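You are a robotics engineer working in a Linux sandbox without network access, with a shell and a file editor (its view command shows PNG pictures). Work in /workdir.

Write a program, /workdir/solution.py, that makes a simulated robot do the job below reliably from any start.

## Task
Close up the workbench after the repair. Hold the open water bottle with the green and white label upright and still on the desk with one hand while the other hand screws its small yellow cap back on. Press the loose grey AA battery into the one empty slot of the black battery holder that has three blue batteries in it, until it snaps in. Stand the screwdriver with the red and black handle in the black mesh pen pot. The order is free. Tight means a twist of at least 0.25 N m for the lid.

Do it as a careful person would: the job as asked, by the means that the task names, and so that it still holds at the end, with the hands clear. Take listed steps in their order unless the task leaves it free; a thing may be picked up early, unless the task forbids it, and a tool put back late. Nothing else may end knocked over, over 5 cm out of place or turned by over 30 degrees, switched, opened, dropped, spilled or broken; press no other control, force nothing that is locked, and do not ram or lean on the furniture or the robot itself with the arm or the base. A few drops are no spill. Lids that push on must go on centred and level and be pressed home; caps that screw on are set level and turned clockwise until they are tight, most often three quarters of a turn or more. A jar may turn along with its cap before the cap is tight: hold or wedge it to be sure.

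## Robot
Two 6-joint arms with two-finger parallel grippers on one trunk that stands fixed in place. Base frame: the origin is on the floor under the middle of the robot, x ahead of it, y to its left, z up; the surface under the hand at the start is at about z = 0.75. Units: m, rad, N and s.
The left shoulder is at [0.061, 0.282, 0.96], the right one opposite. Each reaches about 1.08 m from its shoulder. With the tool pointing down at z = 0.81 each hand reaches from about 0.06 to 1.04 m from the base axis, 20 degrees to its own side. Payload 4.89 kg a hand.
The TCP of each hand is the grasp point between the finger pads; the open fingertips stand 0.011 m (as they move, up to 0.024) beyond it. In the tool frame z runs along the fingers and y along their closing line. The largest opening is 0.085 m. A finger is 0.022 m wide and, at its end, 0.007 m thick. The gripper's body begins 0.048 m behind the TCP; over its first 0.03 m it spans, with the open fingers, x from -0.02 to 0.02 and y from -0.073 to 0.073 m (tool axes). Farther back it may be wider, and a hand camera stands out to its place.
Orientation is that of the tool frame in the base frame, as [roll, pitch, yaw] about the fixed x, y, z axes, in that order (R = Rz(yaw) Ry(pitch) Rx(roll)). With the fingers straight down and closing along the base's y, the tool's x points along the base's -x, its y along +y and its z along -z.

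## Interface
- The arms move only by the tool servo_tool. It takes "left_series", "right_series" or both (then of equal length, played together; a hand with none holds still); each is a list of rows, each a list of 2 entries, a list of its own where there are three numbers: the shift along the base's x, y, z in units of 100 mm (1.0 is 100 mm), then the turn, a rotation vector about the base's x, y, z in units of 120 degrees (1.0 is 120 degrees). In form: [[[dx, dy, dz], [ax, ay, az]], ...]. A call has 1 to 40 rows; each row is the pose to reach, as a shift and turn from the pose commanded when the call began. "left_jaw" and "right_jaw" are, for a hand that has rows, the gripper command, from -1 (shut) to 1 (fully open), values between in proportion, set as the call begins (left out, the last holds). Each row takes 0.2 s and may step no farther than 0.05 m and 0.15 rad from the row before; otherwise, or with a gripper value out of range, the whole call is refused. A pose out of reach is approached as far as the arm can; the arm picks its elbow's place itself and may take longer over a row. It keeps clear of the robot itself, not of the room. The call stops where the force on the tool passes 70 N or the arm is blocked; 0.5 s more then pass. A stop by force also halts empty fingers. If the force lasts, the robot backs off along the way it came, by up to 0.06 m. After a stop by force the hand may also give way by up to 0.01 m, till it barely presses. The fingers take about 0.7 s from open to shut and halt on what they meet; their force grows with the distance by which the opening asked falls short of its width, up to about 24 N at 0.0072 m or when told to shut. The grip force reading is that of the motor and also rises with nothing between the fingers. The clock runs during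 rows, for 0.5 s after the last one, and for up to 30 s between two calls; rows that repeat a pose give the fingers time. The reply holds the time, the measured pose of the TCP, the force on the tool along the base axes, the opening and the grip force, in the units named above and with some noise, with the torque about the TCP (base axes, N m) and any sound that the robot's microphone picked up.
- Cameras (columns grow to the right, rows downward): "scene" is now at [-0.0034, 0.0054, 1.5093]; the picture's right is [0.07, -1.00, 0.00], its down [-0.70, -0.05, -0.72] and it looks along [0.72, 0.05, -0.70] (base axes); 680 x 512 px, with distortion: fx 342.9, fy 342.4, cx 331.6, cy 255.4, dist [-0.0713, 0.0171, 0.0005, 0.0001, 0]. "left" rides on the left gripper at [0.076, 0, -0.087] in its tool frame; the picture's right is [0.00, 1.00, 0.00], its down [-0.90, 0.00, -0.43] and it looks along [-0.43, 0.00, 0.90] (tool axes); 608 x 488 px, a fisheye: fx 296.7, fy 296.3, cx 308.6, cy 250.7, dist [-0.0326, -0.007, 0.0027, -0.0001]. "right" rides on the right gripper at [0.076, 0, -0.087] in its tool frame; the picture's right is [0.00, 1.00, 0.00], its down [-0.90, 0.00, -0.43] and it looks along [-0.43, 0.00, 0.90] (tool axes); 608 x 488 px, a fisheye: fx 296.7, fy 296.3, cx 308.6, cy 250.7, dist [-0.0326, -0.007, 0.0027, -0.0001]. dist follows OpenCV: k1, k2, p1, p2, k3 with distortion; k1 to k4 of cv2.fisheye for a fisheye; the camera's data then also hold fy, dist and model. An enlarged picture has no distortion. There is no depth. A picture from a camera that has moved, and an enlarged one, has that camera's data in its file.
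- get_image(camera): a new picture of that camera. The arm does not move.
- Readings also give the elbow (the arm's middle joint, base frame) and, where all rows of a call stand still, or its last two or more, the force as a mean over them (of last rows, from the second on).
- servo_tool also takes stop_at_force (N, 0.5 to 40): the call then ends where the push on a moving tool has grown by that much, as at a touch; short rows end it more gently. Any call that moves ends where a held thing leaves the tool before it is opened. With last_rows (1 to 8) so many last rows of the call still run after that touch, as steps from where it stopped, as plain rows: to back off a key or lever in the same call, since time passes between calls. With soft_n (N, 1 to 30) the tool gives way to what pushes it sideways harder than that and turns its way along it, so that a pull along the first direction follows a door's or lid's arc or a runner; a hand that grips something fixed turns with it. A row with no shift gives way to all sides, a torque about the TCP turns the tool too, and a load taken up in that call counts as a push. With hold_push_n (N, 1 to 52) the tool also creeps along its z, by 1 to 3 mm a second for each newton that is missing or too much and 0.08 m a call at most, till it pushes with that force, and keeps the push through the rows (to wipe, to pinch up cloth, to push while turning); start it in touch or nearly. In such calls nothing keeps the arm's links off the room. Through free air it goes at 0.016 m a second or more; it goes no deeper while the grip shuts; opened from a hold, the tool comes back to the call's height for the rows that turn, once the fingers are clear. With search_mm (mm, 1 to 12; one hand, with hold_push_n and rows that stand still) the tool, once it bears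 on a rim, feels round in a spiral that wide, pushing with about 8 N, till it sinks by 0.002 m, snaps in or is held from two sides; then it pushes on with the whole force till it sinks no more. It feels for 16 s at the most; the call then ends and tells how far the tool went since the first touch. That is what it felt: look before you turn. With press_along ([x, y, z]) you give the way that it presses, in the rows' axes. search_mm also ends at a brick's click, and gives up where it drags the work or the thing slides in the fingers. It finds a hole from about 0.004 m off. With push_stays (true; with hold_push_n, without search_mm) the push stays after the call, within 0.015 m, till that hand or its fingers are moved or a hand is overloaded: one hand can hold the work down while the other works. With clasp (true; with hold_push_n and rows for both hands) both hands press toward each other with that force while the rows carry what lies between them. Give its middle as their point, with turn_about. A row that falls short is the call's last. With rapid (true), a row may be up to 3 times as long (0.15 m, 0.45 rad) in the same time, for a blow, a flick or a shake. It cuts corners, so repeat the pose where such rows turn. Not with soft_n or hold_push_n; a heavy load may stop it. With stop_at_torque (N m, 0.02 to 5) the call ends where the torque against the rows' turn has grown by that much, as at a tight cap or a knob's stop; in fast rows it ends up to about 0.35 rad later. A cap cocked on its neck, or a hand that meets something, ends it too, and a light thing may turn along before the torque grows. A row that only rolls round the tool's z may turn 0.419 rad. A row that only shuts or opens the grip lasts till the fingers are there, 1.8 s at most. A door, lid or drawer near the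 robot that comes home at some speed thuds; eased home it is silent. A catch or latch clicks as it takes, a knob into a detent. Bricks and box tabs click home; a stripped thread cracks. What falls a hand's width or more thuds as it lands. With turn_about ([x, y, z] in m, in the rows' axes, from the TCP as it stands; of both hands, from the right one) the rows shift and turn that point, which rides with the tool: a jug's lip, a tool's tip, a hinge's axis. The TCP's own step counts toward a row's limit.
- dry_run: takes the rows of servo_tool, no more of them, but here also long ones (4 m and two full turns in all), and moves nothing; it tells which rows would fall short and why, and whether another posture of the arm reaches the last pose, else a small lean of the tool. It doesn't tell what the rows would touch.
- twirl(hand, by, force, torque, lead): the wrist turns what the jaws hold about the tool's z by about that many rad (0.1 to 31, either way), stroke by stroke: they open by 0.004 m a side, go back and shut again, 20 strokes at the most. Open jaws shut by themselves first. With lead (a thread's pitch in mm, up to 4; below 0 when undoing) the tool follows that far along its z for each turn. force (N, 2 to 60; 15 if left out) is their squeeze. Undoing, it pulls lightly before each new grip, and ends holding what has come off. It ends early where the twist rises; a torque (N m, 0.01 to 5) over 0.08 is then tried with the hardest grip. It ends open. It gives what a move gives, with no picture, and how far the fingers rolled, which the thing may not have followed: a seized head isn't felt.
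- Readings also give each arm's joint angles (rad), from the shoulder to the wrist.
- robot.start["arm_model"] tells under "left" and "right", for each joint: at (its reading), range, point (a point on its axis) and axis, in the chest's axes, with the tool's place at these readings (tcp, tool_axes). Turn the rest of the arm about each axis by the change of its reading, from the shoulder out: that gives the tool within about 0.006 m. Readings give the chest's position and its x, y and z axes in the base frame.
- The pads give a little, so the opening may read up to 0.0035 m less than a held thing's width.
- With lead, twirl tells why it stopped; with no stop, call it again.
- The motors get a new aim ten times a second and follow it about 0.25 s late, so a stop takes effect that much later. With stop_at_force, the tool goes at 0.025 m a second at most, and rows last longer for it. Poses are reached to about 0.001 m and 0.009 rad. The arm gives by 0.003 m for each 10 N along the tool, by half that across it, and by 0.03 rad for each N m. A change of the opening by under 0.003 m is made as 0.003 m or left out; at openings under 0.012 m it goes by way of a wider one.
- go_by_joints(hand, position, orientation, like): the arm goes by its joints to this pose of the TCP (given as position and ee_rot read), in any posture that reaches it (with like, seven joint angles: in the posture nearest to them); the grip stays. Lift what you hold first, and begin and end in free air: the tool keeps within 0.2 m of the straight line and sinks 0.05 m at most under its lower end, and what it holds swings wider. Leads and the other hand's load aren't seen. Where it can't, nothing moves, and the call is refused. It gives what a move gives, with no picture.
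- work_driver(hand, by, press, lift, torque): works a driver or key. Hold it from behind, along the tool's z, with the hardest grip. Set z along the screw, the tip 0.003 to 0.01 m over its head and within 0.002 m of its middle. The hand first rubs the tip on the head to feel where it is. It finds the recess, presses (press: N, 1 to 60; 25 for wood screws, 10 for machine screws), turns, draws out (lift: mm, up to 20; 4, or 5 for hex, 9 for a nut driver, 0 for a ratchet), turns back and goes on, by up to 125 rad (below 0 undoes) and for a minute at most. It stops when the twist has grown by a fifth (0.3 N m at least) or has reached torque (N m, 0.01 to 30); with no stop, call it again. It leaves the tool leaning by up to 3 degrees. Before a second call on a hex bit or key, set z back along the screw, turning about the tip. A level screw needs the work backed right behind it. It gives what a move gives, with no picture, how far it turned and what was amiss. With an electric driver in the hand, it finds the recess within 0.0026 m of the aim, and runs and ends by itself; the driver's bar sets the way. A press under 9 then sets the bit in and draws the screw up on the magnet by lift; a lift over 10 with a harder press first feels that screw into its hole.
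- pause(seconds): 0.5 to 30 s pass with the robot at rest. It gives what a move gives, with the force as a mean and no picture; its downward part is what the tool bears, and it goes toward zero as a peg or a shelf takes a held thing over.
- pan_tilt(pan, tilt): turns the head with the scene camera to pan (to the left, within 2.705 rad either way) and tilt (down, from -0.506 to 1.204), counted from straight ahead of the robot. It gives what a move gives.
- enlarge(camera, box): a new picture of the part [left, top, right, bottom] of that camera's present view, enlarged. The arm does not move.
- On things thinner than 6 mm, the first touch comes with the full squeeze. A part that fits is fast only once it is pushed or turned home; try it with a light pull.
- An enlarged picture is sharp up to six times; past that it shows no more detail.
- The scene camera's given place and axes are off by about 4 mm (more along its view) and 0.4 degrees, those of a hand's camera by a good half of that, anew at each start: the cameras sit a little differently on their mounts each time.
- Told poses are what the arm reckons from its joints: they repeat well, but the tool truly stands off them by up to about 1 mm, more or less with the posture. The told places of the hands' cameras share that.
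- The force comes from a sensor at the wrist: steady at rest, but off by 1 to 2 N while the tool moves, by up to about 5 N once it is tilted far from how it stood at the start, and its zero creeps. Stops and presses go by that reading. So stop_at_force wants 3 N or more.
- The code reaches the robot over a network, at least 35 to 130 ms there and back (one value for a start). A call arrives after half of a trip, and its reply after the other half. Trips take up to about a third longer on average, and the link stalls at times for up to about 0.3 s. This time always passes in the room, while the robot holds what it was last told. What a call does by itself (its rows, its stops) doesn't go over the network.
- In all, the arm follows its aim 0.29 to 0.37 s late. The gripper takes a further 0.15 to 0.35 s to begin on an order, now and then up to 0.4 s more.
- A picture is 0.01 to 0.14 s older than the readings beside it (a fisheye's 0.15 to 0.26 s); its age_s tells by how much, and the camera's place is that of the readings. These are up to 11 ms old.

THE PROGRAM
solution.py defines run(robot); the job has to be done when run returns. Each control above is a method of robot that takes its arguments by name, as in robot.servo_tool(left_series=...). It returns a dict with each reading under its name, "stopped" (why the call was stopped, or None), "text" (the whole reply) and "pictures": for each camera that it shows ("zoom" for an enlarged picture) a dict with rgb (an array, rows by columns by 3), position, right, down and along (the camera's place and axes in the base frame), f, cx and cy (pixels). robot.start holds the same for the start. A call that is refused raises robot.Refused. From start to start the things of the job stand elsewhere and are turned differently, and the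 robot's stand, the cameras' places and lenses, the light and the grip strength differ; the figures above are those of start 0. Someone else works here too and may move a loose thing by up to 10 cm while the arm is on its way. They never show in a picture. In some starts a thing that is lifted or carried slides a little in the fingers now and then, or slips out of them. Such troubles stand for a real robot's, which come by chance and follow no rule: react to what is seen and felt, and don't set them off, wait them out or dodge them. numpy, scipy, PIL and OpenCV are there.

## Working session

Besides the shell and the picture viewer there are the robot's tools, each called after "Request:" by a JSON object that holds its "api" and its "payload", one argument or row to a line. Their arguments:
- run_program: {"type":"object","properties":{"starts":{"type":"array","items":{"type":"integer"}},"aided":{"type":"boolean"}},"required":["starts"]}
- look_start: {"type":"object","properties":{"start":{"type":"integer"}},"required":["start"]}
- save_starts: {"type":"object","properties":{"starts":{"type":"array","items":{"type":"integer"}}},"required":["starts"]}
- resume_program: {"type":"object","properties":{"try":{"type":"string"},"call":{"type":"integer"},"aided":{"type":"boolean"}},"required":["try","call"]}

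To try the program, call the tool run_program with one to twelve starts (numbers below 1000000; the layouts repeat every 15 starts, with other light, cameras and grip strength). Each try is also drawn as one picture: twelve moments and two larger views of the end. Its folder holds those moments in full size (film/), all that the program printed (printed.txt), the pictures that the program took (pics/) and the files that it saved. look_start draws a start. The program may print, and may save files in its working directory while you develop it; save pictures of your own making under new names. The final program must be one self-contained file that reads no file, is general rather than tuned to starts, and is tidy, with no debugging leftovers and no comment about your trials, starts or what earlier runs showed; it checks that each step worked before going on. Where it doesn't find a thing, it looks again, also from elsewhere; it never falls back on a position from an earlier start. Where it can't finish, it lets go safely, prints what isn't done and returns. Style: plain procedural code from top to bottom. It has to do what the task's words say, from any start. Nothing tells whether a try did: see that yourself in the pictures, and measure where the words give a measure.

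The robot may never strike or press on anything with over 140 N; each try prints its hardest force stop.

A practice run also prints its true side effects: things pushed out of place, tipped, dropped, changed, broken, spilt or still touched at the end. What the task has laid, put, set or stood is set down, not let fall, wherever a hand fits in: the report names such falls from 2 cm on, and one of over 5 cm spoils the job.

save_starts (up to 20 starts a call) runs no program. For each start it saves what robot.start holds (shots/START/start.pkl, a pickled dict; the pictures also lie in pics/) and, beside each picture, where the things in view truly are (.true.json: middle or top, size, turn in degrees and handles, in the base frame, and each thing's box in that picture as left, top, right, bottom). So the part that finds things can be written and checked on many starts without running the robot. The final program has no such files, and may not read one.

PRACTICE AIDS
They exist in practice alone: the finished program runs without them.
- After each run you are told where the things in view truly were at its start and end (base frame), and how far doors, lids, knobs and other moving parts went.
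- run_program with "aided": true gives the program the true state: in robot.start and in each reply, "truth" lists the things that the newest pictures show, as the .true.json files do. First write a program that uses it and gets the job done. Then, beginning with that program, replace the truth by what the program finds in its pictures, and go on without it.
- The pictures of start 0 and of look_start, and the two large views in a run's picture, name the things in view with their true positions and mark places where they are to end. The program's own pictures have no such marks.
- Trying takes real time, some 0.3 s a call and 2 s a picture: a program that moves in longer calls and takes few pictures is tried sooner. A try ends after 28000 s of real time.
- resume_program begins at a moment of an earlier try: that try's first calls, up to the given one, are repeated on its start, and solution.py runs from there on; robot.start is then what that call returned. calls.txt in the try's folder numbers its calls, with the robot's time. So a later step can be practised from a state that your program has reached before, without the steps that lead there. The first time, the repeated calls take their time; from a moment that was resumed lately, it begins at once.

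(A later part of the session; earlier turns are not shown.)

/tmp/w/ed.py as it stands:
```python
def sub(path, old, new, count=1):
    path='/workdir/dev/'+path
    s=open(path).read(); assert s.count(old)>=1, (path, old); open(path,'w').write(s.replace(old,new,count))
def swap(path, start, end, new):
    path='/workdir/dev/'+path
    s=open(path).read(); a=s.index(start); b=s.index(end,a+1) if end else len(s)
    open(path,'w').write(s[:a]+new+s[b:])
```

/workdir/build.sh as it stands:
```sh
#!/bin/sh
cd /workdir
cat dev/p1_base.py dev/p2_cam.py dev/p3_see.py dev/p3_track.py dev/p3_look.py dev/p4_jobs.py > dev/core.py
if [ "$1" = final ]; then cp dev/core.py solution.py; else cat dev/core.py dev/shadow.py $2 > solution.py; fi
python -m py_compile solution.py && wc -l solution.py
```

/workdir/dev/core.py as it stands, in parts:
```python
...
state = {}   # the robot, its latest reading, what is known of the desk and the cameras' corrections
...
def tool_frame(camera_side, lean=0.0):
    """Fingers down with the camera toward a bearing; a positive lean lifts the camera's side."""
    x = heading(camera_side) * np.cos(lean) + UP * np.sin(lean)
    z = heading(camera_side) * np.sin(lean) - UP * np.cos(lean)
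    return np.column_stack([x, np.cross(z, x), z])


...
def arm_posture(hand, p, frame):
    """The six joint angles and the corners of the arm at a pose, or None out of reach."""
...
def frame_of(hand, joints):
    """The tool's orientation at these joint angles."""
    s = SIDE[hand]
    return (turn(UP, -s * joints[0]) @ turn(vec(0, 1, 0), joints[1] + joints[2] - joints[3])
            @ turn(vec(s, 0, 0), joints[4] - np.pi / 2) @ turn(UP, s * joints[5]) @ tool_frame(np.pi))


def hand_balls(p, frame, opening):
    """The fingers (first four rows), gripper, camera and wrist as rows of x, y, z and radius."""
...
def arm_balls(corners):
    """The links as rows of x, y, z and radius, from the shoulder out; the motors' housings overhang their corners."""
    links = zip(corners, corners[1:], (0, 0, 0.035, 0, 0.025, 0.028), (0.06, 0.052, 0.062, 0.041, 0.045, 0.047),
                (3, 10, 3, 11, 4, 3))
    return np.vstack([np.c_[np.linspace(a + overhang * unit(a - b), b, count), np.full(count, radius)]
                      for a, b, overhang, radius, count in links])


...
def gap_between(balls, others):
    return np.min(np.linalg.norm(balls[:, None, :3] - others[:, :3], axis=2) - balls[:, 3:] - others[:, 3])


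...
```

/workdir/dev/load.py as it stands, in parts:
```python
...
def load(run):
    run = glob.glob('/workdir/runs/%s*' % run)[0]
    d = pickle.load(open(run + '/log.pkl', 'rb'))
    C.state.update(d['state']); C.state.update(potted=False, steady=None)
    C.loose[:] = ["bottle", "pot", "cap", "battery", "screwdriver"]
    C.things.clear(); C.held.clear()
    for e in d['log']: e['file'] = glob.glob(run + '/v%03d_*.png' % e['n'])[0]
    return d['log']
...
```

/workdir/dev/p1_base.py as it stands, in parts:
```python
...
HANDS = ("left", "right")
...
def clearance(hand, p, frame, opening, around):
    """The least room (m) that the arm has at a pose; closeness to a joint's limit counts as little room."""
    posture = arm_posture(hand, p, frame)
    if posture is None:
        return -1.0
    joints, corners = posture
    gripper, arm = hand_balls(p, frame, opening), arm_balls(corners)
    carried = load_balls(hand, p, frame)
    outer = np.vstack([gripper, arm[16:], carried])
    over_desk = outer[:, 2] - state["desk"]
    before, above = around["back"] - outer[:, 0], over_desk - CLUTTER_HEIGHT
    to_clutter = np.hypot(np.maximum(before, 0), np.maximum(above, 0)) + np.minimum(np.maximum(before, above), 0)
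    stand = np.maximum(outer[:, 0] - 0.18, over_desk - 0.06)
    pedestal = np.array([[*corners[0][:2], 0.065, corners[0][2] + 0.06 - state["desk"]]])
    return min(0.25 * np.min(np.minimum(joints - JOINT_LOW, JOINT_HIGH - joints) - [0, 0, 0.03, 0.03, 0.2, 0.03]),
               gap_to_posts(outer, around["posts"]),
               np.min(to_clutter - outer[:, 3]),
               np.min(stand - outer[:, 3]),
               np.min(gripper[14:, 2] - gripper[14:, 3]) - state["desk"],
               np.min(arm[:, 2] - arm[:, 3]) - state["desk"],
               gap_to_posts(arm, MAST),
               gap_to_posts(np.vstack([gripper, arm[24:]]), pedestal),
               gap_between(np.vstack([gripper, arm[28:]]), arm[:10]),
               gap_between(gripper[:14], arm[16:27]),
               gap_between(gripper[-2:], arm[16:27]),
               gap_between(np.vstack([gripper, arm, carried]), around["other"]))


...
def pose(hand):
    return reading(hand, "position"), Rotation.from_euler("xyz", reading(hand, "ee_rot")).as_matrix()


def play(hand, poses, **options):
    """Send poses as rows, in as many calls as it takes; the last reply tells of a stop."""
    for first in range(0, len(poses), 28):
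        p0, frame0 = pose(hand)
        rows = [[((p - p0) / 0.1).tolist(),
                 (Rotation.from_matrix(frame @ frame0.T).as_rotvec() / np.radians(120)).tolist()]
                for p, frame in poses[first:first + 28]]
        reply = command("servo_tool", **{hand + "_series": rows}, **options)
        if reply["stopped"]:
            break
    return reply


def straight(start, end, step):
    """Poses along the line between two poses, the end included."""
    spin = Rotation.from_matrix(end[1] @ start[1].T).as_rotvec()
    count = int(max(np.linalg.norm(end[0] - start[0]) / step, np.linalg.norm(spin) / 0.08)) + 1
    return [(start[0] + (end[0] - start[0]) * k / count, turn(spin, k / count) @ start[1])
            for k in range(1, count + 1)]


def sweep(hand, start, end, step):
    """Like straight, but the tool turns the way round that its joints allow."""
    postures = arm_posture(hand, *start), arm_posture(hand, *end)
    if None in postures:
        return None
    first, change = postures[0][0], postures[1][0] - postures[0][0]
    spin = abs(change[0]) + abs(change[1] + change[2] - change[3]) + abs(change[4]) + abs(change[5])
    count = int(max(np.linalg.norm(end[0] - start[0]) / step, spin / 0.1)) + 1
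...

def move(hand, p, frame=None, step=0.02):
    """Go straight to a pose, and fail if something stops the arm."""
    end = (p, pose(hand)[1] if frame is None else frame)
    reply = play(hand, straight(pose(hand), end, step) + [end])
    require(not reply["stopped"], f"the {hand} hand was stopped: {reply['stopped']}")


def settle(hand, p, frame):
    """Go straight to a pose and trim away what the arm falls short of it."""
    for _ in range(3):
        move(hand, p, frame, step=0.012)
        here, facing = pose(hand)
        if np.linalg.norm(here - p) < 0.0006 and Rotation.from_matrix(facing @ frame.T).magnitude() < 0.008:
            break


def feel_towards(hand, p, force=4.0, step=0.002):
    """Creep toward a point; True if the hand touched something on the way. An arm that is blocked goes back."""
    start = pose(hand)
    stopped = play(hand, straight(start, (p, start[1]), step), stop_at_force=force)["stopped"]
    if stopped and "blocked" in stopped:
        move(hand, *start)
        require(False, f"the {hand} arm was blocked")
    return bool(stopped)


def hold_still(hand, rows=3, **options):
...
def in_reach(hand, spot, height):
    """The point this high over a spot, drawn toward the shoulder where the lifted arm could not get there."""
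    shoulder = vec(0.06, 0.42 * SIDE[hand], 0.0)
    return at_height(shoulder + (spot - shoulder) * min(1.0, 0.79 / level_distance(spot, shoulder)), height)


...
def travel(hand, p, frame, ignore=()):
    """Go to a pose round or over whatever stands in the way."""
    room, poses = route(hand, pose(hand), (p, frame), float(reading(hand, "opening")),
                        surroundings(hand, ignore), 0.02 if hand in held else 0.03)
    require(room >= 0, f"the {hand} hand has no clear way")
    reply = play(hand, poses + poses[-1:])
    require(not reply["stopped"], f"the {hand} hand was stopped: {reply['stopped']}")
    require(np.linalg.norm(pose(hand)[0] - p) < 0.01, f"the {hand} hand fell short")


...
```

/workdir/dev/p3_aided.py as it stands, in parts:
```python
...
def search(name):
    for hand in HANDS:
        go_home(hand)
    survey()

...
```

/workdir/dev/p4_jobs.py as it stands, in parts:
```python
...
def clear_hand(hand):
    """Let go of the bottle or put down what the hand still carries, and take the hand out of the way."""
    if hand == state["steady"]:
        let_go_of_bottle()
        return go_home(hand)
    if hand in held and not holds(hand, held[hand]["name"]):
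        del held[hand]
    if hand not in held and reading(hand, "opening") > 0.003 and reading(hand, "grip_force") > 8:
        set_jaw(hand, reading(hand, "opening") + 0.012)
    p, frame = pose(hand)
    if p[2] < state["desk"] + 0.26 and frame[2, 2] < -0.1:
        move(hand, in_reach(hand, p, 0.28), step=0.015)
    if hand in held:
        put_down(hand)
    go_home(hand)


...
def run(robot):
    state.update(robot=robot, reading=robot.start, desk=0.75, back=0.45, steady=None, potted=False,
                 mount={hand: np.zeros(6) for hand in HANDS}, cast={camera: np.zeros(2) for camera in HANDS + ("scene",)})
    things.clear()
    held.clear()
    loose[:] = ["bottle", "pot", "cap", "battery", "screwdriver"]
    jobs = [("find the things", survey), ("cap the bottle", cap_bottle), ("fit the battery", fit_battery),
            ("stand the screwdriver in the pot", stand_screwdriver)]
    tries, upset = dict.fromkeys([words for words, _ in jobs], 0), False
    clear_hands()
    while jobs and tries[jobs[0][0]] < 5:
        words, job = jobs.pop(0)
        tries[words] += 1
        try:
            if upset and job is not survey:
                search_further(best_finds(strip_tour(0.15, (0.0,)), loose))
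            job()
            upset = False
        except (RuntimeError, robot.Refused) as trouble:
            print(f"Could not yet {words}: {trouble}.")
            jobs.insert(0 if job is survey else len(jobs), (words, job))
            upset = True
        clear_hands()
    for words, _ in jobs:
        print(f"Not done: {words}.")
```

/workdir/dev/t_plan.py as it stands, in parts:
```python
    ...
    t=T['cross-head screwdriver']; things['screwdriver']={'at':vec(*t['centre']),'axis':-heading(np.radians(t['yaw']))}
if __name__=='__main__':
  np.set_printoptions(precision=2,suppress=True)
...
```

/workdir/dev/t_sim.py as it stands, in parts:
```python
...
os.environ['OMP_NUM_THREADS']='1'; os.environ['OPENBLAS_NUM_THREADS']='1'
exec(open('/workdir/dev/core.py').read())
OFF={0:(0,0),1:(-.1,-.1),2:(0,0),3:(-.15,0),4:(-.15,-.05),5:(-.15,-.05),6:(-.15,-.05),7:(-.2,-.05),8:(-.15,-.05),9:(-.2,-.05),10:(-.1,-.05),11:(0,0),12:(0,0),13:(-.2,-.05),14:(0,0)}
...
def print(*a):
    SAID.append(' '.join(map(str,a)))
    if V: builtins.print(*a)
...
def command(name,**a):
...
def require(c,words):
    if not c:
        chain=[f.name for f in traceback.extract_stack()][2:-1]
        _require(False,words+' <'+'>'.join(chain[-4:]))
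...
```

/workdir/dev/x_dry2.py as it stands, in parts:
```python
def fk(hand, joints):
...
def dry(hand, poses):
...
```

```bash
cd /workdir; cat > /tmp/w/fit.py <<'EOF'
import pickle, re, sys, glob
import numpy as np
sys.path.insert(0, '/workdir/dev')
src = open('/workdir/dev/core.py').read() + open('/workdir/dev/x_dry2.py').read()
exec(src)
state.update(desk=0.75)
data = []
from collections import Counter
why = Counter()
for f in sorted(glob.glob('/workdir/runs/023_*/dry.pkl')):
    for opening, js, text in pickle.load(open(f, 'rb')):
        m = re.search(r'fall short: row ([\d, ]+)\(row \d+: ([^;]*);', text)
        if not m:
            why[text[:50]] += 1
            if text.startswith('REF'): continue
            data.append((opening, js[-1], None, js)); continue
        rows = [int(x) for x in m.group(1).replace(',', ' ').split()]
        why[m.group(2), rows[0] > 13] += 1
        if rows[0] > 13 and 'body' in m.group(2):
            data.append((opening, js[rows[0] - 2], js[rows[0] - 1], js))
print(why)
def gaps(j, opening):
    p, frame = fk('left', j)
    joints, corners = arm_posture('left', p, frame)
    g, a = hand_balls(p, frame, opening), arm_balls(corners)
    return gap_between(g[:14], a[16:27]), gap_between(g[-2:], a[16:27]), gap_between(np.vstack([g, a[28:]]), a[:10]), gap_between(g[14:-2], a[16:27])
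if __name__ == '__main__':
  rows = []
  for opening, ok, bad, js in data:
    if bad is not None:
        rows.append((opening, *bad, *gaps(bad, opening)))
  rows = np.array(rows)
  np.set_printoptions(linewidth=200, precision=3, suppress=True)
  m = rows[:, 7:10].min(axis=1)
  print(len(rows), np.percentile(m, [0, 10, 50, 90, 100]))
  print(rows[np.argsort(-m)][:50, [0,3,4,5,6,7,8,9,10]])
  import matplotlib
EOF
python /tmp/w/fit.py 2>&1 | tail -70
```

```text
Counter({("the arm would meet the robot's body", True): 326, 'every row is in reach': 195, ("the arm would meet the robot's body", False): 55, ('joint 3 at its end (1 is at the shoulder)', True): 11, ('joint 6 at its end (1 is at the shoulder)', True): 10, ("the arm can't take that pose from this posture", False): 2, ('joint 5 at its end (1 is at the shoulder)', True): 1})
326 [-0.051 -0.004  0.023  0.032  0.123]
[[ 0.085  2.253  4.246  1.881  2.89   0.123  0.151  0.155  0.06 ]
 [ 0.085  2.279  4.208  2.02   2.769  0.11   0.146  0.155  0.059]
 [ 0.085  2.328  3.855  2.067  2.882  0.105  0.153  0.18   0.07 ]
 [ 0.05   2.066  3.875  2.113  2.713  0.103  0.153  0.216  0.068]
 [ 0.05   2.249  3.951  2.113  2.761  0.102  0.151  0.183  0.066]
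 [ 0.085  1.939  3.659  2.113  2.774  0.102  0.152  0.256  0.071]
 [ 0.019  2.088  3.958  2.206  2.614  0.095  0.146  0.206  0.061]
 [ 0.05   1.938  3.634  2.252  2.668  0.09   0.144  0.26   0.062]
 [ 0.085  2.055  0.82   1.743 -2.894  0.123  0.161  0.088  0.084]
 [ 0.085  2.115  3.368  2.252  2.865  0.087  0.14   0.228  0.062]
 [ 0.085  2.158  0.993  1.881 -2.804  0.111  0.147  0.079  0.08 ]
 [ 0.05   1.971  3.855  2.437  2.348  0.075  0.131  0.236  0.05 ]
 [ 0.085  1.88   3.761  2.483  2.325  0.07   0.128  0.258  0.047]
 [ 0.085  2.27   4.135  2.53   2.282  0.062  0.116  0.169  0.035]
 [ 0.085  2.302  1.071  2.159 -2.538  0.076  0.116  0.058  0.068]
 [ 0.085  2.261  4.14   2.576  2.207  0.058  0.111  0.17   0.03 ]
 [ 0.085  2.4    2.233  2.483 -2.845  0.05   0.11   0.138  0.047]
 [ 0.085  1.83   3.593  2.669  2.197  0.049  0.112  0.281  0.035]
 [ 0.085  1.816  3.842  2.669  1.986  0.046  0.108  0.262  0.033]
 [ 0.085  1.9    3.679  2.715  2.142  0.044  0.108  0.268  0.033]
 [ 0.019  2.383  3.662  2.807  2.504  0.042  0.106  0.163  0.028]
 [ 0.085  2.15   2.694  2.622 -1.655  0.034  0.044  0.205  0.038]
 [ 0.085  1.986  2.19   2.576 -1.855  0.034  0.059  0.233  0.041]
 [ 0.085  2.241  2.392  2.669 -1.522  0.033  0.034  0.181  0.035]
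 [ 0.085  2.347  2.356  2.669 -1.516  0.034  0.033  0.153  0.035]
 [ 0.085  2.184  1.927  2.576 -2.497  0.033  0.092  0.195  0.041]
 [ 0.085  2.358  2.256  2.807 -2.797  0.033  0.097  0.15   0.028]
 [ 0.085  1.916  2.565  2.669 -1.544  0.033  0.035  0.248  0.035]
 [ 0.085  1.771  2.236  2.669  1.597  0.033  0.097  0.264  0.035]
 [ 0.085  1.523  2.66   2.622  1.432  0.032  0.095  0.304  0.038]
 [ 0.085  2.442  2.059  2.622  1.432  0.032  0.095  0.127  0.038]
 [ 0.085  1.932  2.448  2.622  0.536  0.032  0.048  0.244  0.038]
 [ 0.085  1.727  2.809  2.576 -1.921  0.032  0.064  0.279  0.041]
 [ 0.085  2.167  2.868  2.715  1.715  0.032  0.097  0.204  0.033]
 [ 0.085  1.607  1.844  2.576  1.21   0.032  0.091  0.285  0.041]
 [ 0.085  2.184  1.938  2.622  0.553  0.032  0.049  0.195  0.038]
 [ 0.085  1.995  1.986  2.715  1.707  0.032  0.097  0.231  0.033]
 [ 0.085  2.42   1.954  2.576 -2.435  0.032  0.09   0.135  0.041]
 [ 0.085  1.96   1.914  2.576  1.186  0.031  0.089  0.236  0.041]
 [ 0.085  1.815  2.34   2.576  1.172  0.031  0.089  0.259  0.041]
 [ 0.085  2.392  3.309  2.622 -1.747  0.031  0.051  0.152  0.038]
 [ 0.085  1.937  3.175  2.622 -1.753  0.031  0.051  0.258  0.038]
 [ 0.085  2.136  1.951  2.576 -2.393  0.031  0.088  0.205  0.041]
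 [ 0.085  1.811  1.782  2.622 -1.76   0.031  0.052  0.257  0.038]
 [ 0.085  1.61   1.614  2.622  0.595  0.031  0.053  0.286  0.038]
 [ 0.085  1.509  2.059  2.576  1.122  0.031  0.087  0.298  0.041]
 [ 0.085  1.788  2.063  2.669 -2.634  0.03   0.095  0.26   0.035]
 [ 0.085  2.372  2.276  2.576 -2.027  0.03   0.07   0.146  0.041]
 [ 0.085  1.508  2.865  2.576 -2.358  0.03   0.086  0.311  0.041]
 [ 0.085  1.844  3.254  2.669  1.532  0.03   0.095  0.274  0.035]]
Traceback (most recent call last):
  File "/tmp/w/fit.py", line 37, in <module>
    import matplotlib
ModuleNotFoundError: No module named 'matplotlib'
```

```bash
cd /workdir; cat > /tmp/w/fit2.py <<'EOF'
exec(open('/tmp/w/fit.py').read().split("if __name__")[0])
np.set_printoptions(linewidth=200, precision=3, suppress=True)
home = tool_frame(np.pi)
rows = []
for opening, ok, bad, js in data:
    if bad is None: continue
    a, b = [Rotation.from_matrix(frame_of('left', j) @ home.T).as_rotvec() for j in (ok, bad)]
    if np.linalg.norm(a - b) > 1: continue
    rows.append((opening, *bad[2:], *gaps(bad, opening), *gaps(ok, opening)))
rows = np.array(rows)
which = rows[:, 5:8].argmin(axis=1)
for k in range(3):
    r = rows[which == k]
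    print(k, len(r), 'bad', np.percentile(r[:, 5 + k], [0, 10, 50, 90, 100]), 'ok', np.percentile(r[:, 9 + k], [0, 10, 50, 90, 100]))
    print(r[np.argsort(-r[:, 5 + k])][:6])
# early failures
for f in sorted(glob.glob('/workdir/runs/023_*/dry.pkl')):
    for opening, js, text in pickle.load(open(f, 'rb')):
        m = re.search(r'fall short: row ([\d, ]+)\(row \d+: ([^;]*);', text)
        if m and 'body' in m.group(2):
            r = int(m.group(1).replace(',', ' ').split()[0])
            if 1 < r <= 13:
                a, b = [Rotation.from_matrix(frame_of('left', j) @ home.T).as_rotvec() for j in js[r-2:r]]
                if np.linalg.norm(a - b) < 1.5: print('early', opening, js[r - 1], np.array(gaps(js[r - 1], opening)))
EOF
python /tmp/w/fit2.py 2>&1 | tail -90
```

```text
Counter({("the arm would meet the robot's body", True): 326, 'every row is in reach': 195, ("the arm would meet the robot's body", False): 55, ('joint 3 at its end (1 is at the shoulder)', True): 11, ('joint 6 at its end (1 is at the shoulder)', True): 10, ("the arm can't take that pose from this posture", False): 2, ('joint 5 at its end (1 is at the shoulder)', True): 1})
0 234 bad [-0.007  0.014  0.024  0.03   0.034] ok [0.001 0.017 0.028 0.035 0.039]
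[[ 0.085  2.15   2.694  2.622 -1.655  0.034  0.044  0.205  0.038  0.039  0.044  0.205  0.041]
 [ 0.085  1.986  2.19   2.576 -1.855  0.034  0.059  0.233  0.041  0.039  0.06   0.233  0.044]
 [ 0.085  2.241  2.392  2.669 -1.522  0.033  0.034  0.181  0.035  0.039  0.033  0.181  0.038]
 [ 0.085  2.184  1.927  2.576 -2.497  0.033  0.092  0.195  0.041  0.037  0.094  0.195  0.044]
 [ 0.085  1.916  2.565  2.669 -1.544  0.033  0.035  0.248  0.035  0.038  0.035  0.248  0.038]
 [ 0.085  1.771  2.236  2.669  1.597  0.033  0.097  0.264  0.035  0.038  0.101  0.264  0.038]]
1 63 bad [-0.051 -0.033  0.007  0.019  0.033] ok [-0.046 -0.03   0.008  0.024  0.033]
[[ 0.085  2.347  2.356  2.669 -1.516  0.034  0.033  0.153  0.035  0.039  0.033  0.153  0.038]
 [ 0.085  1.838  1.825  2.761 -1.411  0.027  0.027  0.253  0.03   0.033  0.026  0.253  0.033]
 [ 0.085  2.371  4.212  2.622  0.242  0.028  0.025  0.145  0.023  0.032  0.031  0.144  0.026]
 [ 0.085  2.142  3.856  2.715  0.386  0.027  0.025  0.216  0.029  0.032  0.03   0.216  0.033]
 [ 0.085  1.831  2.786  2.715 -1.387  0.034  0.024  0.264  0.033  0.039  0.023  0.264  0.035]
 [ 0.05   1.848  3.193  2.807 -1.388  0.025  0.02   0.272  0.028  0.03   0.022  0.272  0.03 ]]
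Traceback (most recent call last):
  File "/tmp/w/fit2.py", line 14, in <module>
    print(k, len(r), 'bad', np.percentile(r[:, 5 + k], [0, 10, 50, 90, 100]), 'ok', np.percentile(r[:, 9 + k], [0, 10, 50, 90, 100]))
                            ~~~~~~~~~~~~~^^^^^^^^^^^^^^^^^^^^^^^^^^^^^^^^^^^
IndexError: index -1 is out of bounds for axis 0 with size 0
```

```bash
cd /workdir; cat > /tmp/w/e1.py <<'EOF'
import sys; sys.path.insert(0, '/tmp/w')
from ed import *
sub('p1_base.py', '''               gap_between(np.vstack([gripper, arm[28:]]), arm[:10]),
               gap_between(gripper[:14], arm[16:27]),
               gap_between(gripper[-2:], arm[16:27]),
''', '''               gap_between(np.vstack([gripper, arm[28:]]), arm[:10]),
               gap_between(gripper[:14], arm[16:27]) - 0.035,
               gap_between(gripper[-2:], arm[16:27]) - 0.02,
               min([0.25 * np.abs(joints - barred).max() - 0.03 for barred in state["barred"][hand]], default=1.0),
''')
sub('p1_base.py', '''    """The least room (m) that the arm has at a pose; closeness to a joint's limit counts as little room."""''',
 '''    """The least room (m) that the arm has at a pose; being near a joint's limit or a barred posture counts too."""''')
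swap('p1_base.py', 'def play(', 'def straight(', '''def play(hand, poses, **options):
    """Send poses as rows, in as many calls as it takes; tells what stopped them, if anything did."""
    for first in range(0, len(poses), 28):
        p0, frame0 = pose(hand)
        rows = [[((p - p0) / 0.1).tolist(),
                 (Rotation.from_matrix(frame @ frame0.T).as_rotvec() / np.radians(120)).tolist()]
                for p, frame in poses[first:first + 28]]
        stopped = command("servo_tool", **{hand + "_series": rows}, **options)["stopped"]
        if stopped:
            return stopped
    return None


def confirm_arrival(hand, p, frame):
    """Fail if the hand is not where it was sent, and bar that posture from later plans."""
    if np.linalg.norm(pose(hand)[0] - p) > 0.01:
        state["barred"][hand] += (arm_posture(hand, p, frame) or [])[:1]
        require(False, f"the {hand} hand fell short")


def go(hand, poses):
    """Go through poses to the last, and fail if something hinders the arm."""
    stopped = play(hand, poses + poses[-1:])
    require(not stopped, f"the {hand} hand was stopped: {stopped}")
    confirm_arrival(hand, *poses[-1])


''')
swap('p1_base.py', 'def move(', 'def settle(', '''def move(hand, p, frame=None, step=0.02):
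    """Go straight to a pose."""
    go(hand, straight(pose(hand), (p, pose(hand)[1] if frame is None else frame), step))


''')
sub('p1_base.py', '''stop_at_force=force)["stopped"]
    if stopped and "blocked" in stopped:
        move(hand, *start)
        require(False, f"the {hand} arm was blocked")
''', '''stop_at_force=force)
    if not stopped:
        confirm_arrival(hand, p, start[1])
    elif "blocked" in stopped:
        move(hand, *start)
        require(False, f"the {hand} arm was blocked")
''')
sub('p1_base.py', '''    reply = play(hand, poses + poses[-1:])
    require(not reply["stopped"], f"the {hand} hand was stopped: {reply['stopped']}")
    require(np.linalg.norm(pose(hand)[0] - p) < 0.01, f"the {hand} hand fell short")
''', '''    go(hand, poses)
''')
sub('p4_jobs.py', '''        move(hand, in_reach(hand, p, 0.28), step=0.015)''', '''        play(hand, straight((p, frame), (in_reach(hand, p, 0.28), frame), 0.015))''')
sub('p4_jobs.py', '''steady=None, potted=False,
                 mount={hand: np.zeros(6) for hand in HANDS}, cast={camera: np.zeros(2) for camera in HANDS + ("scene",)})''', '''steady=None, potted=False,
                 barred={hand: [] for hand in HANDS}, mount={hand: np.zeros(6) for hand in HANDS},
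                 cast={camera: np.zeros(2) for camera in HANDS + ("scene",)})''')
EOF
python /tmp/w/e1.py; ./build.sh; cat dev/t_sim.py
```

```text
1592 solution.py
# kinematic stand-in: runs the job's planning with faked senses. t_sim.py first last [v]
import sys, json, time, traceback, os, builtins
os.environ['OMP_NUM_THREADS']='1'; os.environ['OPENBLAS_NUM_THREADS']='1'
exec(open('/workdir/dev/core.py').read())
OFF={0:(0,0),1:(-.1,-.1),2:(0,0),3:(-.15,0),4:(-.15,-.05),5:(-.15,-.05),6:(-.15,-.05),7:(-.2,-.05),8:(-.15,-.05),9:(-.2,-.05),10:(-.1,-.05),11:(0,0),12:(0,0),13:(-.2,-.05),14:(0,0)}
W={}; SAID=[]; V=len(sys.argv)>3
def print(*a):
    SAID.append(' '.join(map(str,a)))
    if V: builtins.print(*a)
class Robot:
    class Refused(Exception): pass
def setpose(h,p,R):
    state['reading'][h+'_position']=p; state['reading'][h+'_ee_rot']=Rotation.from_matrix(R).as_euler('xyz')
RAD={'bottle':0.033,'pot':0.042,'cap':0.017,'battery':0.025,'screwdriver':0.07}
def pts(n,t):
    k={'battery':0.02,'screwdriver':0.065}.get(n,0); r={'battery':0.008,'screwdriver':0.01}.get(n,RAD[n])
    return np.array([t['at']+s*k*t['axis'] for s in np.linspace(-1,1,7)]),r
def free(n,t,margin):
    P,r=pts(n,t); ox,oy=W['off']
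    if P[:,0].min()<0.39+ox+r or P[:,0].max()>0.665+ox-r or P[:,1].max()>0.35+oy-r: return False
    for m,u in W['T'].items():
        if m!=n and m!='holder' and u['at'][2]<0.96 and m not in W['gone']:
            Q,q=pts(m,u)
            if np.linalg.norm(P[:,None,:2]-Q[:,:2],axis=2).min()<r+q+margin: return False
    return True
def scatter(n,at,far,turned,margin):
    rng=W['rng']
    for _ in range(200):
        axis=W['T'][n]['axis']
        if turned: axis=heading(rng.uniform(0,6.3)) if n!='cap' else [UP,-UP,-UP,heading(rng.uniform(0,6.3))][rng.integers(4)]
        t={'at':at_height(at+heading(rng.uniform(0,6.3))*rng.uniform(0.0 if turned else 0.04,far),MIDDLE_HEIGHT[look_of(n,axis)]),'axis':axis}
        if free(n,t,margin): W['T'][n]=t; break
    print('EVENT','slip' if turned else 'move',n,np.round(W['T'][n]['at'][:2]-W['off'],3),np.round(W['T'][n]['axis'],1))
def command(name,**a):
    r=state['reading']; r['stopped']=None; W['calls']+=1
    if name=='servo_tool':
        h='left' if 'left_series' in a else 'right'; p,fr=pose(h); rows=a[h+'_series']
        p2=p+np.array(rows[-1][0])*0.1; fr2=turn(np.array(rows[-1][1]),np.radians(120))@fr
        if arm_posture(h,p2,fr2) is None: print('OUT OF REACH')
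        setpose(h,p2,fr2)
        if h in W['in']:
            n,at,ax=W['in'][h]
            if p2[2]>0.93 and W['slips'].get(n,0)>0:
                W['slips'][n]-=1; del W['in'][h]; W['gone'].discard(n); r[h+'_opening']=0.0; scatter(n,W['T'][n]['at'],0.12,True,0.002)
        if h+'_jaw' in a:
            o=(a[h+'_jaw']+1)/2*0.085
            if h in W['in'] and o>WIDTH[W['in'][h][0]]:
                n,at,ax=W['in'].pop(h); t={'at':p+fr@at,'axis':fr@ax}
                if t['at'][2]<0.771 and t['at'][0]<0.7+W['off'][0]:
                    ax=t['axis']; t['axis']=np.round(ax[2])*UP if abs(ax[2])>0.7 else heading(bearing(ax)); W['T'][n]=t; W['gone'].discard(n); V and builtins.print('  laid',n,np.round(t['at'],2),np.round(t['axis'],1))
            near=[n for n in WIDTH if n not in W['gone'] and np.linalg.norm(W['T'][n]['at']-0.05*W['T'][n]['axis']*(n=='screwdriver')-p)<0.045]
            if o==0 and near:
                n=near[0]; t=W['T'][n]; W['in'][h]=(n,fr.T@(t['at']-p),fr.T@t['axis']); W['gone'].add(n); o=WIDTH[n]
            if h==state['steady']: o=max(o,0.062)
            r[h+'_opening']=o; r[h+'_grip_force']=20 if h in W['in'] else 0
    return r
def hand_view(hand,point,radius): return {'camera':hand,'eye':pose(hand)[0]}
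def head_view(*a): return {'camera':'scene'}
def balance(*a): pass
def close_view(*a): return None
def slide_between(*a): return np.zeros(4),1.0
def shows_hollow(h): return W['T']['cap']['axis'][2]<0
def red_over_pot(h): return True
def rim_darkness(view,end,out):
    h=list(W['in'])[0]; return 0.5*(out@(pose(h)[1]@W['in'][h][2])<0)
def detect(view,name,middle,reach,look=None):
    t=W['T'][name]
    if name in W['gone'] or np.abs(t['at']-middle)[:2].max()>reach+0.004: return 0.0,None
    axis=t['axis']
    if name in ('cap','battery') and name in things and axis@things[name]['axis']<0: axis=-axis
    return 2.0,{'at':t['at'].copy(),'axis':axis}
_feel=feel_towards
def feel_towards(hand,p,force=4.0,step=0.002):
    who=sys._getframe(1).f_code.co_name
    up={'put_down':0.015,'set_cap_on':0.007,'lay_in_slot':0.0045,'stand_screwdriver':0.015,'touch_top':0.012}.get(who,0)
    _feel(hand,p+up*UP); return up>0
def screw_cap_down(hand,neck,frame):
    touch_top(hand,neck,LOOSE_CAP_TOP,frame); straddle_cap(hand,neck); withdraw(hand,0.07)
def press_home(hand):
    touch_top(hand,things['holder']['at'],CELL_TOP,tool_frame(bearing(-things['holder']['axis']))); withdraw(hand,0.012)
def map_desk(v):
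    ox,oy=W['off']; xs=np.arange(0.385+ox+0.06,0.66+ox-0.05,0.03); ys=np.arange(-0.64,0.35+oy-0.06,0.034)
    state.update(back=0.662+ox,strip=(-0.56,0.28+oy),bare=np.array([[x,y,0.75] for y in ys for x in xs]))
def fit_mount(*a): return np.zeros(6)
def mounted(v,m): return v
_survey=survey
def survey():
    _survey()
    if W['move']: n=W['move']; W['move']=None; scatter(n,W['T'][n]['at'],0.1,False,0.02)
_require=require
def require(c,words):
    if not c:
        chain=[f.name for f in traceback.extract_stack()][2:-1]
        _require(False,words+' <'+'>'.join(chain[-4:]))
src=open('/workdir/dev/core.py').read(); a=src.index('def clearance'); body=src[a:src.index('\n\n\n',a)].replace('def clearance','def terms').replace('return min(0.25','return (0.25'); exec(body)
TERM='joint posts clutter stand deskG deskA mast pedestal selfUp fingerFore camFore other'.split()
def why(hand,place,o,around):
    t=terms(hand,*place,o,around)
    return 'unreach' if np.isscalar(t) else '%s %.3f'%(TERM[int(np.argmin(t))],min(t))
_route=route
def route(hand,start,end,o,around,step):
    room,poses=_route(hand,start,end,o,around,step)
    if room<0 and V:
        builtins.print('  route',hand,np.round(start[0],2),np.round(start[1][:,2],2),why(hand,start,o,around),'->',np.round(end[0],2),np.round(end[1][:,2],2),why(hand,end,o,around),'other',np.round(pose(OTHER[hand])[0],2))
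        builtins.print('   joints',*[np.round(arm_posture(hand,*x)[0],2) for x in (start,end) if arm_posture(hand,*x)])
        if poses:
            k=int(np.argmin([clearance(hand,*x,o,around) for x in poses])); builtins.print('   worst',k,len(poses),np.round(poses[k][0],2),why(hand,poses[k],o,around))
    return room,poses
_choose=choose
def choose(hand,options,o,around):
    r=_choose(hand,options,o,around)
    if V and r[1]<{'v':0.005,'vv':0.03,'vvv':1}[sys.argv[3]]: builtins.print('  choose',sys._getframe(1).f_code.co_name,hand,len(options),[why(hand,x,o,around) for x in r[2] or []],np.round(r[2][0][0],2) if r[2] else '',np.round(r[2][0][1][:,2],2) if r[2] else '')
    return r
for seed in range(int(sys.argv[1]),int(sys.argv[2])):
    s=seed%15; off=vec(*OFF[s],0); rng=np.random.default_rng(seed); SAID.clear()
    J={t['name']:t for t in json.load(open(f'/workdir/shots/{s}/pics/000_scene.true.json'))['things']}
    t=J['cross-head screwdriver']
    T={'battery':{'at':vec(0.57,0.23,0.757)+off,'axis':vec(0,-1,0)},'cap':{'at':vec(0.51,-0.01,0.7565)+off,'axis':UP},
       'bottle':{'at':vec(*J['water bottle']['centre'][:2],0.95),'axis':UP},'pot':{'at':vec(*J['pen pot']['centre']),'axis':UP},
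       'screwdriver':{'at':vec(*t['centre']),'axis':-heading(np.radians(t['yaw']))},'holder':{'at':vec(0.9217,0.3727,0.76)+off,'axis':heading(np.radians(122))}}
    W.update(T=T,off=off[:2],rng=rng,gone=set(),calls=0,slips={},move=None); W['in']={}
    if seed>=15:
        if (seed//15)%2: W['move']=list(RAD)[rng.integers(5)]
        else: W['slips']={list(WIDTH)[rng.integers(3)]:1+(rng.random()<0.3)}
    R=Robot(); R.start={}; state['reading']=R.start
    for h,p in (('left',vec(.63,.29,1.13)),('right',vec(.54,-.155,1.118))):
        setpose(h,p,tool_frame(np.pi)); R.start[h+'_opening']=0.085; R.start[h+'_grip_force']=0
    t0=time.time()
    try: run(R)
    except Exception: SAID.append('Not done CRASH '+traceback.format_exc()[-300:])
    bad=any(x.startswith('Not done') for x in SAID) or bool(held)
    short=[x.replace('Could not yet ','').replace('stand the screwdriver in the pot','S').replace('fit the battery','B').replace('cap the bottle','C') for x in SAID]
    builtins.print(seed,'L%d'%s,'FAIL' if bad else 'ok','%.0fs'%(time.time()-t0),' | '.join(dict.fromkeys(short)),flush=True)
```

```bash
cd /workdir; sed -i 's/fingerFore camFore other/fingerFore camFore barred other/' dev/t_sim.py; (timeout 560 python dev/t_sim.py 0 210 > /tmp/w/s1 2>&1 &) ; timeout 560 python dev/t_sim.py 210 420 > /tmp/w/s2 2>&1; sleep 15; cat /tmp/w/s1 /tmp/w/s2 | grep -c ' ok '; cat /tmp/w/s1 /tmp/w/s2 | grep FAIL | cut -c1-500; head -15 /tmp/w/s1; cat /tmp/w/s1 /tmp/w/s2 | grep -o '[CBS]: [^<]*' | sort | uniq -c | sort -rn
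```

```text
416
60 L0 FAIL 3s EVENT slip cap [ 0.613 -0.014] [-0. -0. -1.] | C: the cap slipped out <cap_bottle>set_cap_on>follow. | C: there is no room to take the cap <cap_bottle>take_cap>pick_up. | Not done: C.
186 L6 FAIL 17s EVENT slip cap [ 0.498 -0.082] [-0. -0. -1.] | C: the cap slipped out <cap_bottle>set_cap_on>follow. | S: there is no room at the pot <stand_screwdriver. | C: the cap would not lie top up <cap_bottle>take_cap. | Not done: C.
219 L9 FAIL 17s EVENT slip cap [ 0.537 -0.012] [-0. -0. -1.] | C: the cap slipped out <cap_bottle>set_cap_on>follow. | EVENT slip cap [ 0.546 -0.072] [-0. -0. -1.] | C: the cap would not lie top up <cap_bottle>take_cap. | Not done: C.
275 L5 FAIL 4s EVENT slip cap [0.613 0.018] [1.  0.2 0. ] | C: the cap slipped out <cap_bottle>set_cap_on>follow. | C: there is no room to take the cap <cap_bottle>take_cap>pick_up. | Not done: C.
0 L0 ok 1s 
1 L1 ok 2s 
2 L2 ok 1s 
3 L3 ok 2s 
4 L4 ok 2s 
5 L5 ok 2s 
6 L6 ok 2s 
7 L7 ok 2s 
8 L8 ok 2s 
9 L9 ok 2s 
10 L10 ok 2s 
11 L11 ok 2s 
12 L12 ok 1s 
13 L13 ok 2s 
14 L14 ok 1s 
     69 S: the screwdriver slipped out 
     65 B: the battery slipped out 
     60 C: the cap slipped out 
      2 S: there is no room at the pot 
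      2 C: there is no room to take the cap 
      2 C: the cap would not lie top up 
      1 B: the battery is no longer there 
```

```bash
cd /workdir; python dev/t_sim.py 186 187 v 2>&1 | cut -c1-230 | head -40; python dev/t_sim.py 219 220 v 2>&1 | cut -c1-230 | head -30; python dev/t_sim.py 60 61 v 2>&1 | cut -c1-230 | head -12
```

```text
EVENT slip cap [ 0.498 -0.082] [-0. -0. -1.]
Could not yet cap the bottle: the cap slipped out <cap_bottle>set_cap_on>follow.
  choose plan_grasp left 50 ['clutter 0.001', 'clutter 0.003', 'clutter 0.003'] [ 0.38 -0.18  0.78] [-0.42 -0.07 -0.91]
  choose plan_pot left 10 ['deskA -0.154', 'deskA -0.094', 'deskA -0.180', 'stand -0.056'] [ 0.33 -0.27  0.86] [ 0.78 -0.15  0.61]
  choose plan_grasp right 50 ['clutter 0.001', 'clutter 0.003', 'clutter 0.003'] [ 0.38 -0.18  0.78] [-0.42 -0.07 -0.91]
  choose plan_pot right 10 ['deskG -0.090', 'deskG -0.030', 'deskG -0.121', 'clutter 0.014'] [ 0.38 -0.32  0.86] [-0.    0.79  0.61]
  choose plan_grasp right 50 ['clutter 0.001', 'clutter 0.003', 'clutter 0.003'] [ 0.38 -0.18  0.78] [-0.42 -0.07 -0.91]
  choose plan_pot right 10 ['deskG -0.090', 'deskG -0.030', 'deskG -0.121', 'clutter 0.014'] [ 0.38 -0.32  0.86] [-0.    0.79  0.61]
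Could not yet stand the screwdriver in the pot: there is no room at the pot <stand_screwdriver.
  laid screwdriver [ 0.39 -0.47  0.76] [0. 1. 0.]
  laid cap [ 0.33 -0.03  0.76] [-0. -0. -1.]
  laid cap [ 0.33 -0.03  0.76] [-0. -0. -1.]
  laid cap [ 0.33 -0.03  0.76] [-0. -0. -1.]
  laid cap [ 0.33 -0.03  0.76] [-0. -0. -1.]
  laid cap [ 0.33 -0.03  0.76] [-0. -0. -1.]
  laid cap [ 0.33 -0.03  0.76] [-0. -0. -1.]
Could not yet cap the bottle: the cap would not lie top up <cap_bottle>take_cap.
  choose plan_pot left 14 ['deskA -0.156', 'deskA -0.096', 'deskA -0.181', 'stand -0.058'] [ 0.33 -0.27  0.86] [ 0.78 -0.15  0.61]
  choose plan_rest right 640 ['posts 0.007', 'stand 0.008', 'mast 0.004', 'posts 0.013', 'posts 0.028'] [ 0.33 -0.01  0.77] [ 0.    0.77 -0.64]
  laid cap [0.33 0.01 0.76] [-0. -0. -1.]
  choose plan_rest right 640 ['posts 0.007', 'stand 0.008', 'mast 0.004', 'posts 0.013', 'posts 0.028'] [ 0.33 -0.01  0.77] [ 0.    0.77 -0.64]
  laid cap [0.33 0.01 0.76] [-0. -0. -1.]
  choose plan_rest right 640 ['posts 0.007', 'stand 0.008', 'mast 0.004', 'posts 0.013', 'posts 0.028'] [ 0.33 -0.01  0.77] [ 0.    0.77 -0.64]
  laid cap [0.33 0.01 0.76] [-0. -0. -1.]
  choose plan_rest right 640 ['posts 0.007', 'stand 0.008', 'mast 0.004', 'posts 0.013', 'posts 0.028'] [ 0.33 -0.01  0.77] [ 0.    0.77 -0.64]
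  laid cap [0.33 0.01 0.76] [-0. -0. -1.]
  choose plan_rest right 640 ['posts 0.007', 'stand 0.008', 'mast 0.004', 'posts 0.013', 'posts 0.028'] [ 0.33 -0.01  0.77] [ 0.    0.77 -0.64]
  laid cap [0.33 0.01 0.76] [-0. -0. -1.]
  choose plan_rest right 640 ['posts 0.007', 'stand 0.008', 'mast 0.004', 'posts 0.013', 'posts 0.028'] [ 0.33 -0.01  0.77] [ 0.    0.77 -0.64]
  laid cap [0.33 0.01 0.76] [-0. -0. -1.]
Could not yet cap the bottle: the cap would not lie top up <cap_bottle>take_cap.
  choose plan_rest right 640 ['posts 0.007', 'stand 0.008', 'mast 0.004', 'posts 0.013', 'posts 0.028'] [ 0.33 -0.01  0.77] [ 0.    0.77 -0.64]
  laid cap [0.33 0.01 0.76] [-0. -0. -1.]
  choose plan_rest right 640 ['posts 0.007', 'stand 0.008', 'mast 0.004', 'posts 0.013', 'posts 0.028'] [ 0.33 -0.01  0.77] [ 0.    0.77 -0.64]
  laid cap [0.33 0.01 0.76] [-0. -0. -1.]
  choose plan_rest right 640 ['posts 0.007', 'stand 0.008', 'mast 0.004', 'posts 0.013', 'posts 0.028'] [ 0.33 -0.01  0.77] [ 0.    0.77 -0.64]
  laid cap [0.33 0.01 0.76] [-0. -0. -1.]
  choose plan_rest right 640 ['posts 0.007', 'stand 0.008', 'mast 0.004', 'posts 0.013', 'posts 0.028'] [ 0.33 -0.01  0.77] [ 0.    0.77 -0.64]
  laid cap [0.33 0.01 0.76] [-0. -0. -1.]
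  choose plan_rest right 640 ['posts 0.007', 'stand 0.008', 'mast 0.004', 'posts 0.013', 'posts 0.028'] [ 0.33 -0.01  0.77] [ 0.    0.77 -0.64]
  choose plan_hold left 36 ['clutter -0.033', 'clutter -0.043', 'clutter -0.055', 'clutter -0.025'] [0.27 0.25 0.86] [-0.83  0.3  -0.47]
EVENT slip cap [ 0.537 -0.012] [-0. -0. -1.]
Could not yet cap the bottle: the cap slipped out <cap_bottle>set_cap_on>follow.
  laid battery [0.34 0.04 0.76] [ 0.7 -0.7  0. ]
  choose plan_pot left 144 ['clutter 0.013', 'mast 0.009', 'mast 0.011', 'mast 0.005'] [ 0.35 -0.5   0.88] [ 0.28 -0.85 -0.44]
  choose plan_hold left 36 ['clutter -0.033', 'clutter -0.043', 'clutter -0.055', 'clutter -0.025'] [0.27 0.25 0.86] [-0.83  0.3  -0.47]
  choose plan_grasp left 90 ['mast 0.019', 'mast 0.010', 'mast 0.002'] [ 0.33 -0.07  0.77] [ 0.13  0.75 -0.64]
  laid cap [ 0.3  -0.16  0.77] [-0. -1.  0.]
  laid cap [ 0.31 -0.2   0.76] [0. 0. 1.]
EVENT slip cap [ 0.546 -0.072] [-0. -0. -1.]
Could not yet cap the bottle: the cap slipped out <cap_bottle>set_cap_on>follow.
  choose plan_hold left 36 ['clutter -0.033', 'clutter -0.043', 'clutter -0.055', 'clutter -0.025'] [0.27 0.25 0.86] [-0.83  0.3  -0.47]
  laid cap [0.34 0.01 0.76] [-0. -0. -1.]
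  laid cap [0.34 0.01 0.76] [-0. -0. -1.]
  laid cap [0.34 0.01 0.76] [-0. -0. -1.]
  laid cap [0.34 0.01 0.76] [-0. -0. -1.]
  laid cap [0.34 0.01 0.76] [-0. -0. -1.]
  laid cap [0.34 0.01 0.76] [-0. -0. -1.]
Could not yet cap the bottle: the cap would not lie top up <cap_bottle>take_cap.
  choose plan_hold left 36 ['clutter -0.033', 'clutter -0.043', 'clutter -0.055', 'clutter -0.025'] [0.27 0.25 0.86] [-0.83  0.3  -0.47]
  laid cap [0.34 0.01 0.76] [-0. -0. -1.]
  laid cap [0.34 0.01 0.76] [-0. -0. -1.]
  laid cap [0.34 0.01 0.76] [-0. -0. -1.]
  laid cap [0.34 0.01 0.76] [-0. -0. -1.]
  laid cap [0.34 0.01 0.76] [-0. -0. -1.]
  laid cap [0.34 0.01 0.76] [-0. -0. -1.]
Could not yet cap the bottle: the cap would not lie top up <cap_bottle>take_cap.
  choose plan_hold left 36 ['clutter -0.033', 'clutter -0.043', 'clutter -0.055', 'clutter -0.025'] [0.27 0.25 0.86] [-0.83  0.3  -0.47]
  laid cap [0.34 0.01 0.76] [-0. -0. -1.]
  laid cap [0.34 0.01 0.76] [-0. -0. -1.]
EVENT slip cap [ 0.613 -0.014] [-0. -0. -1.]
Could not yet cap the bottle: the cap slipped out <cap_bottle>set_cap_on>follow.
  choose plan_grasp right 90 ['posts -0.029', 'posts -0.008', 'posts -0.019'] [ 0.6  -0.01  0.77] [ 0.59 -0.49 -0.64]
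  choose plan_grasp right 90 ['posts -0.029', 'posts -0.008', 'posts -0.019'] [ 0.6  -0.01  0.77] [ 0.59 -0.49 -0.64]
  choose plan_grasp right 90 ['posts -0.029', 'posts -0.008', 'posts -0.019'] [ 0.6  -0.01  0.77] [ 0.59 -0.49 -0.64]
Could not yet cap the bottle: there is no room to take the cap <cap_bottle>take_cap>pick_up.
  choose plan_grasp right 90 ['posts -0.029', 'posts -0.008', 'posts -0.019'] [ 0.6  -0.01  0.77] [ 0.59 -0.49 -0.64]
  choose plan_grasp right 90 ['posts -0.029', 'posts -0.008', 'posts -0.019'] [ 0.6  -0.01  0.77] [ 0.59 -0.49 -0.64]
  choose plan_grasp right 90 ['posts -0.029', 'posts -0.008', 'posts -0.019'] [ 0.6  -0.01  0.77] [ 0.59 -0.49 -0.64]
Could not yet cap the bottle: there is no room to take the cap <cap_bottle>take_cap>pick_up.
  choose plan_grasp right 90 ['posts -0.029', 'posts -0.008', 'posts -0.019'] [ 0.6  -0.01  0.77] [ 0.59 -0.49 -0.64]
  choose plan_grasp right 90 ['posts -0.029', 'posts -0.008', 'posts -0.019'] [ 0.6  -0.01  0.77] [ 0.59 -0.49 -0.64]
```

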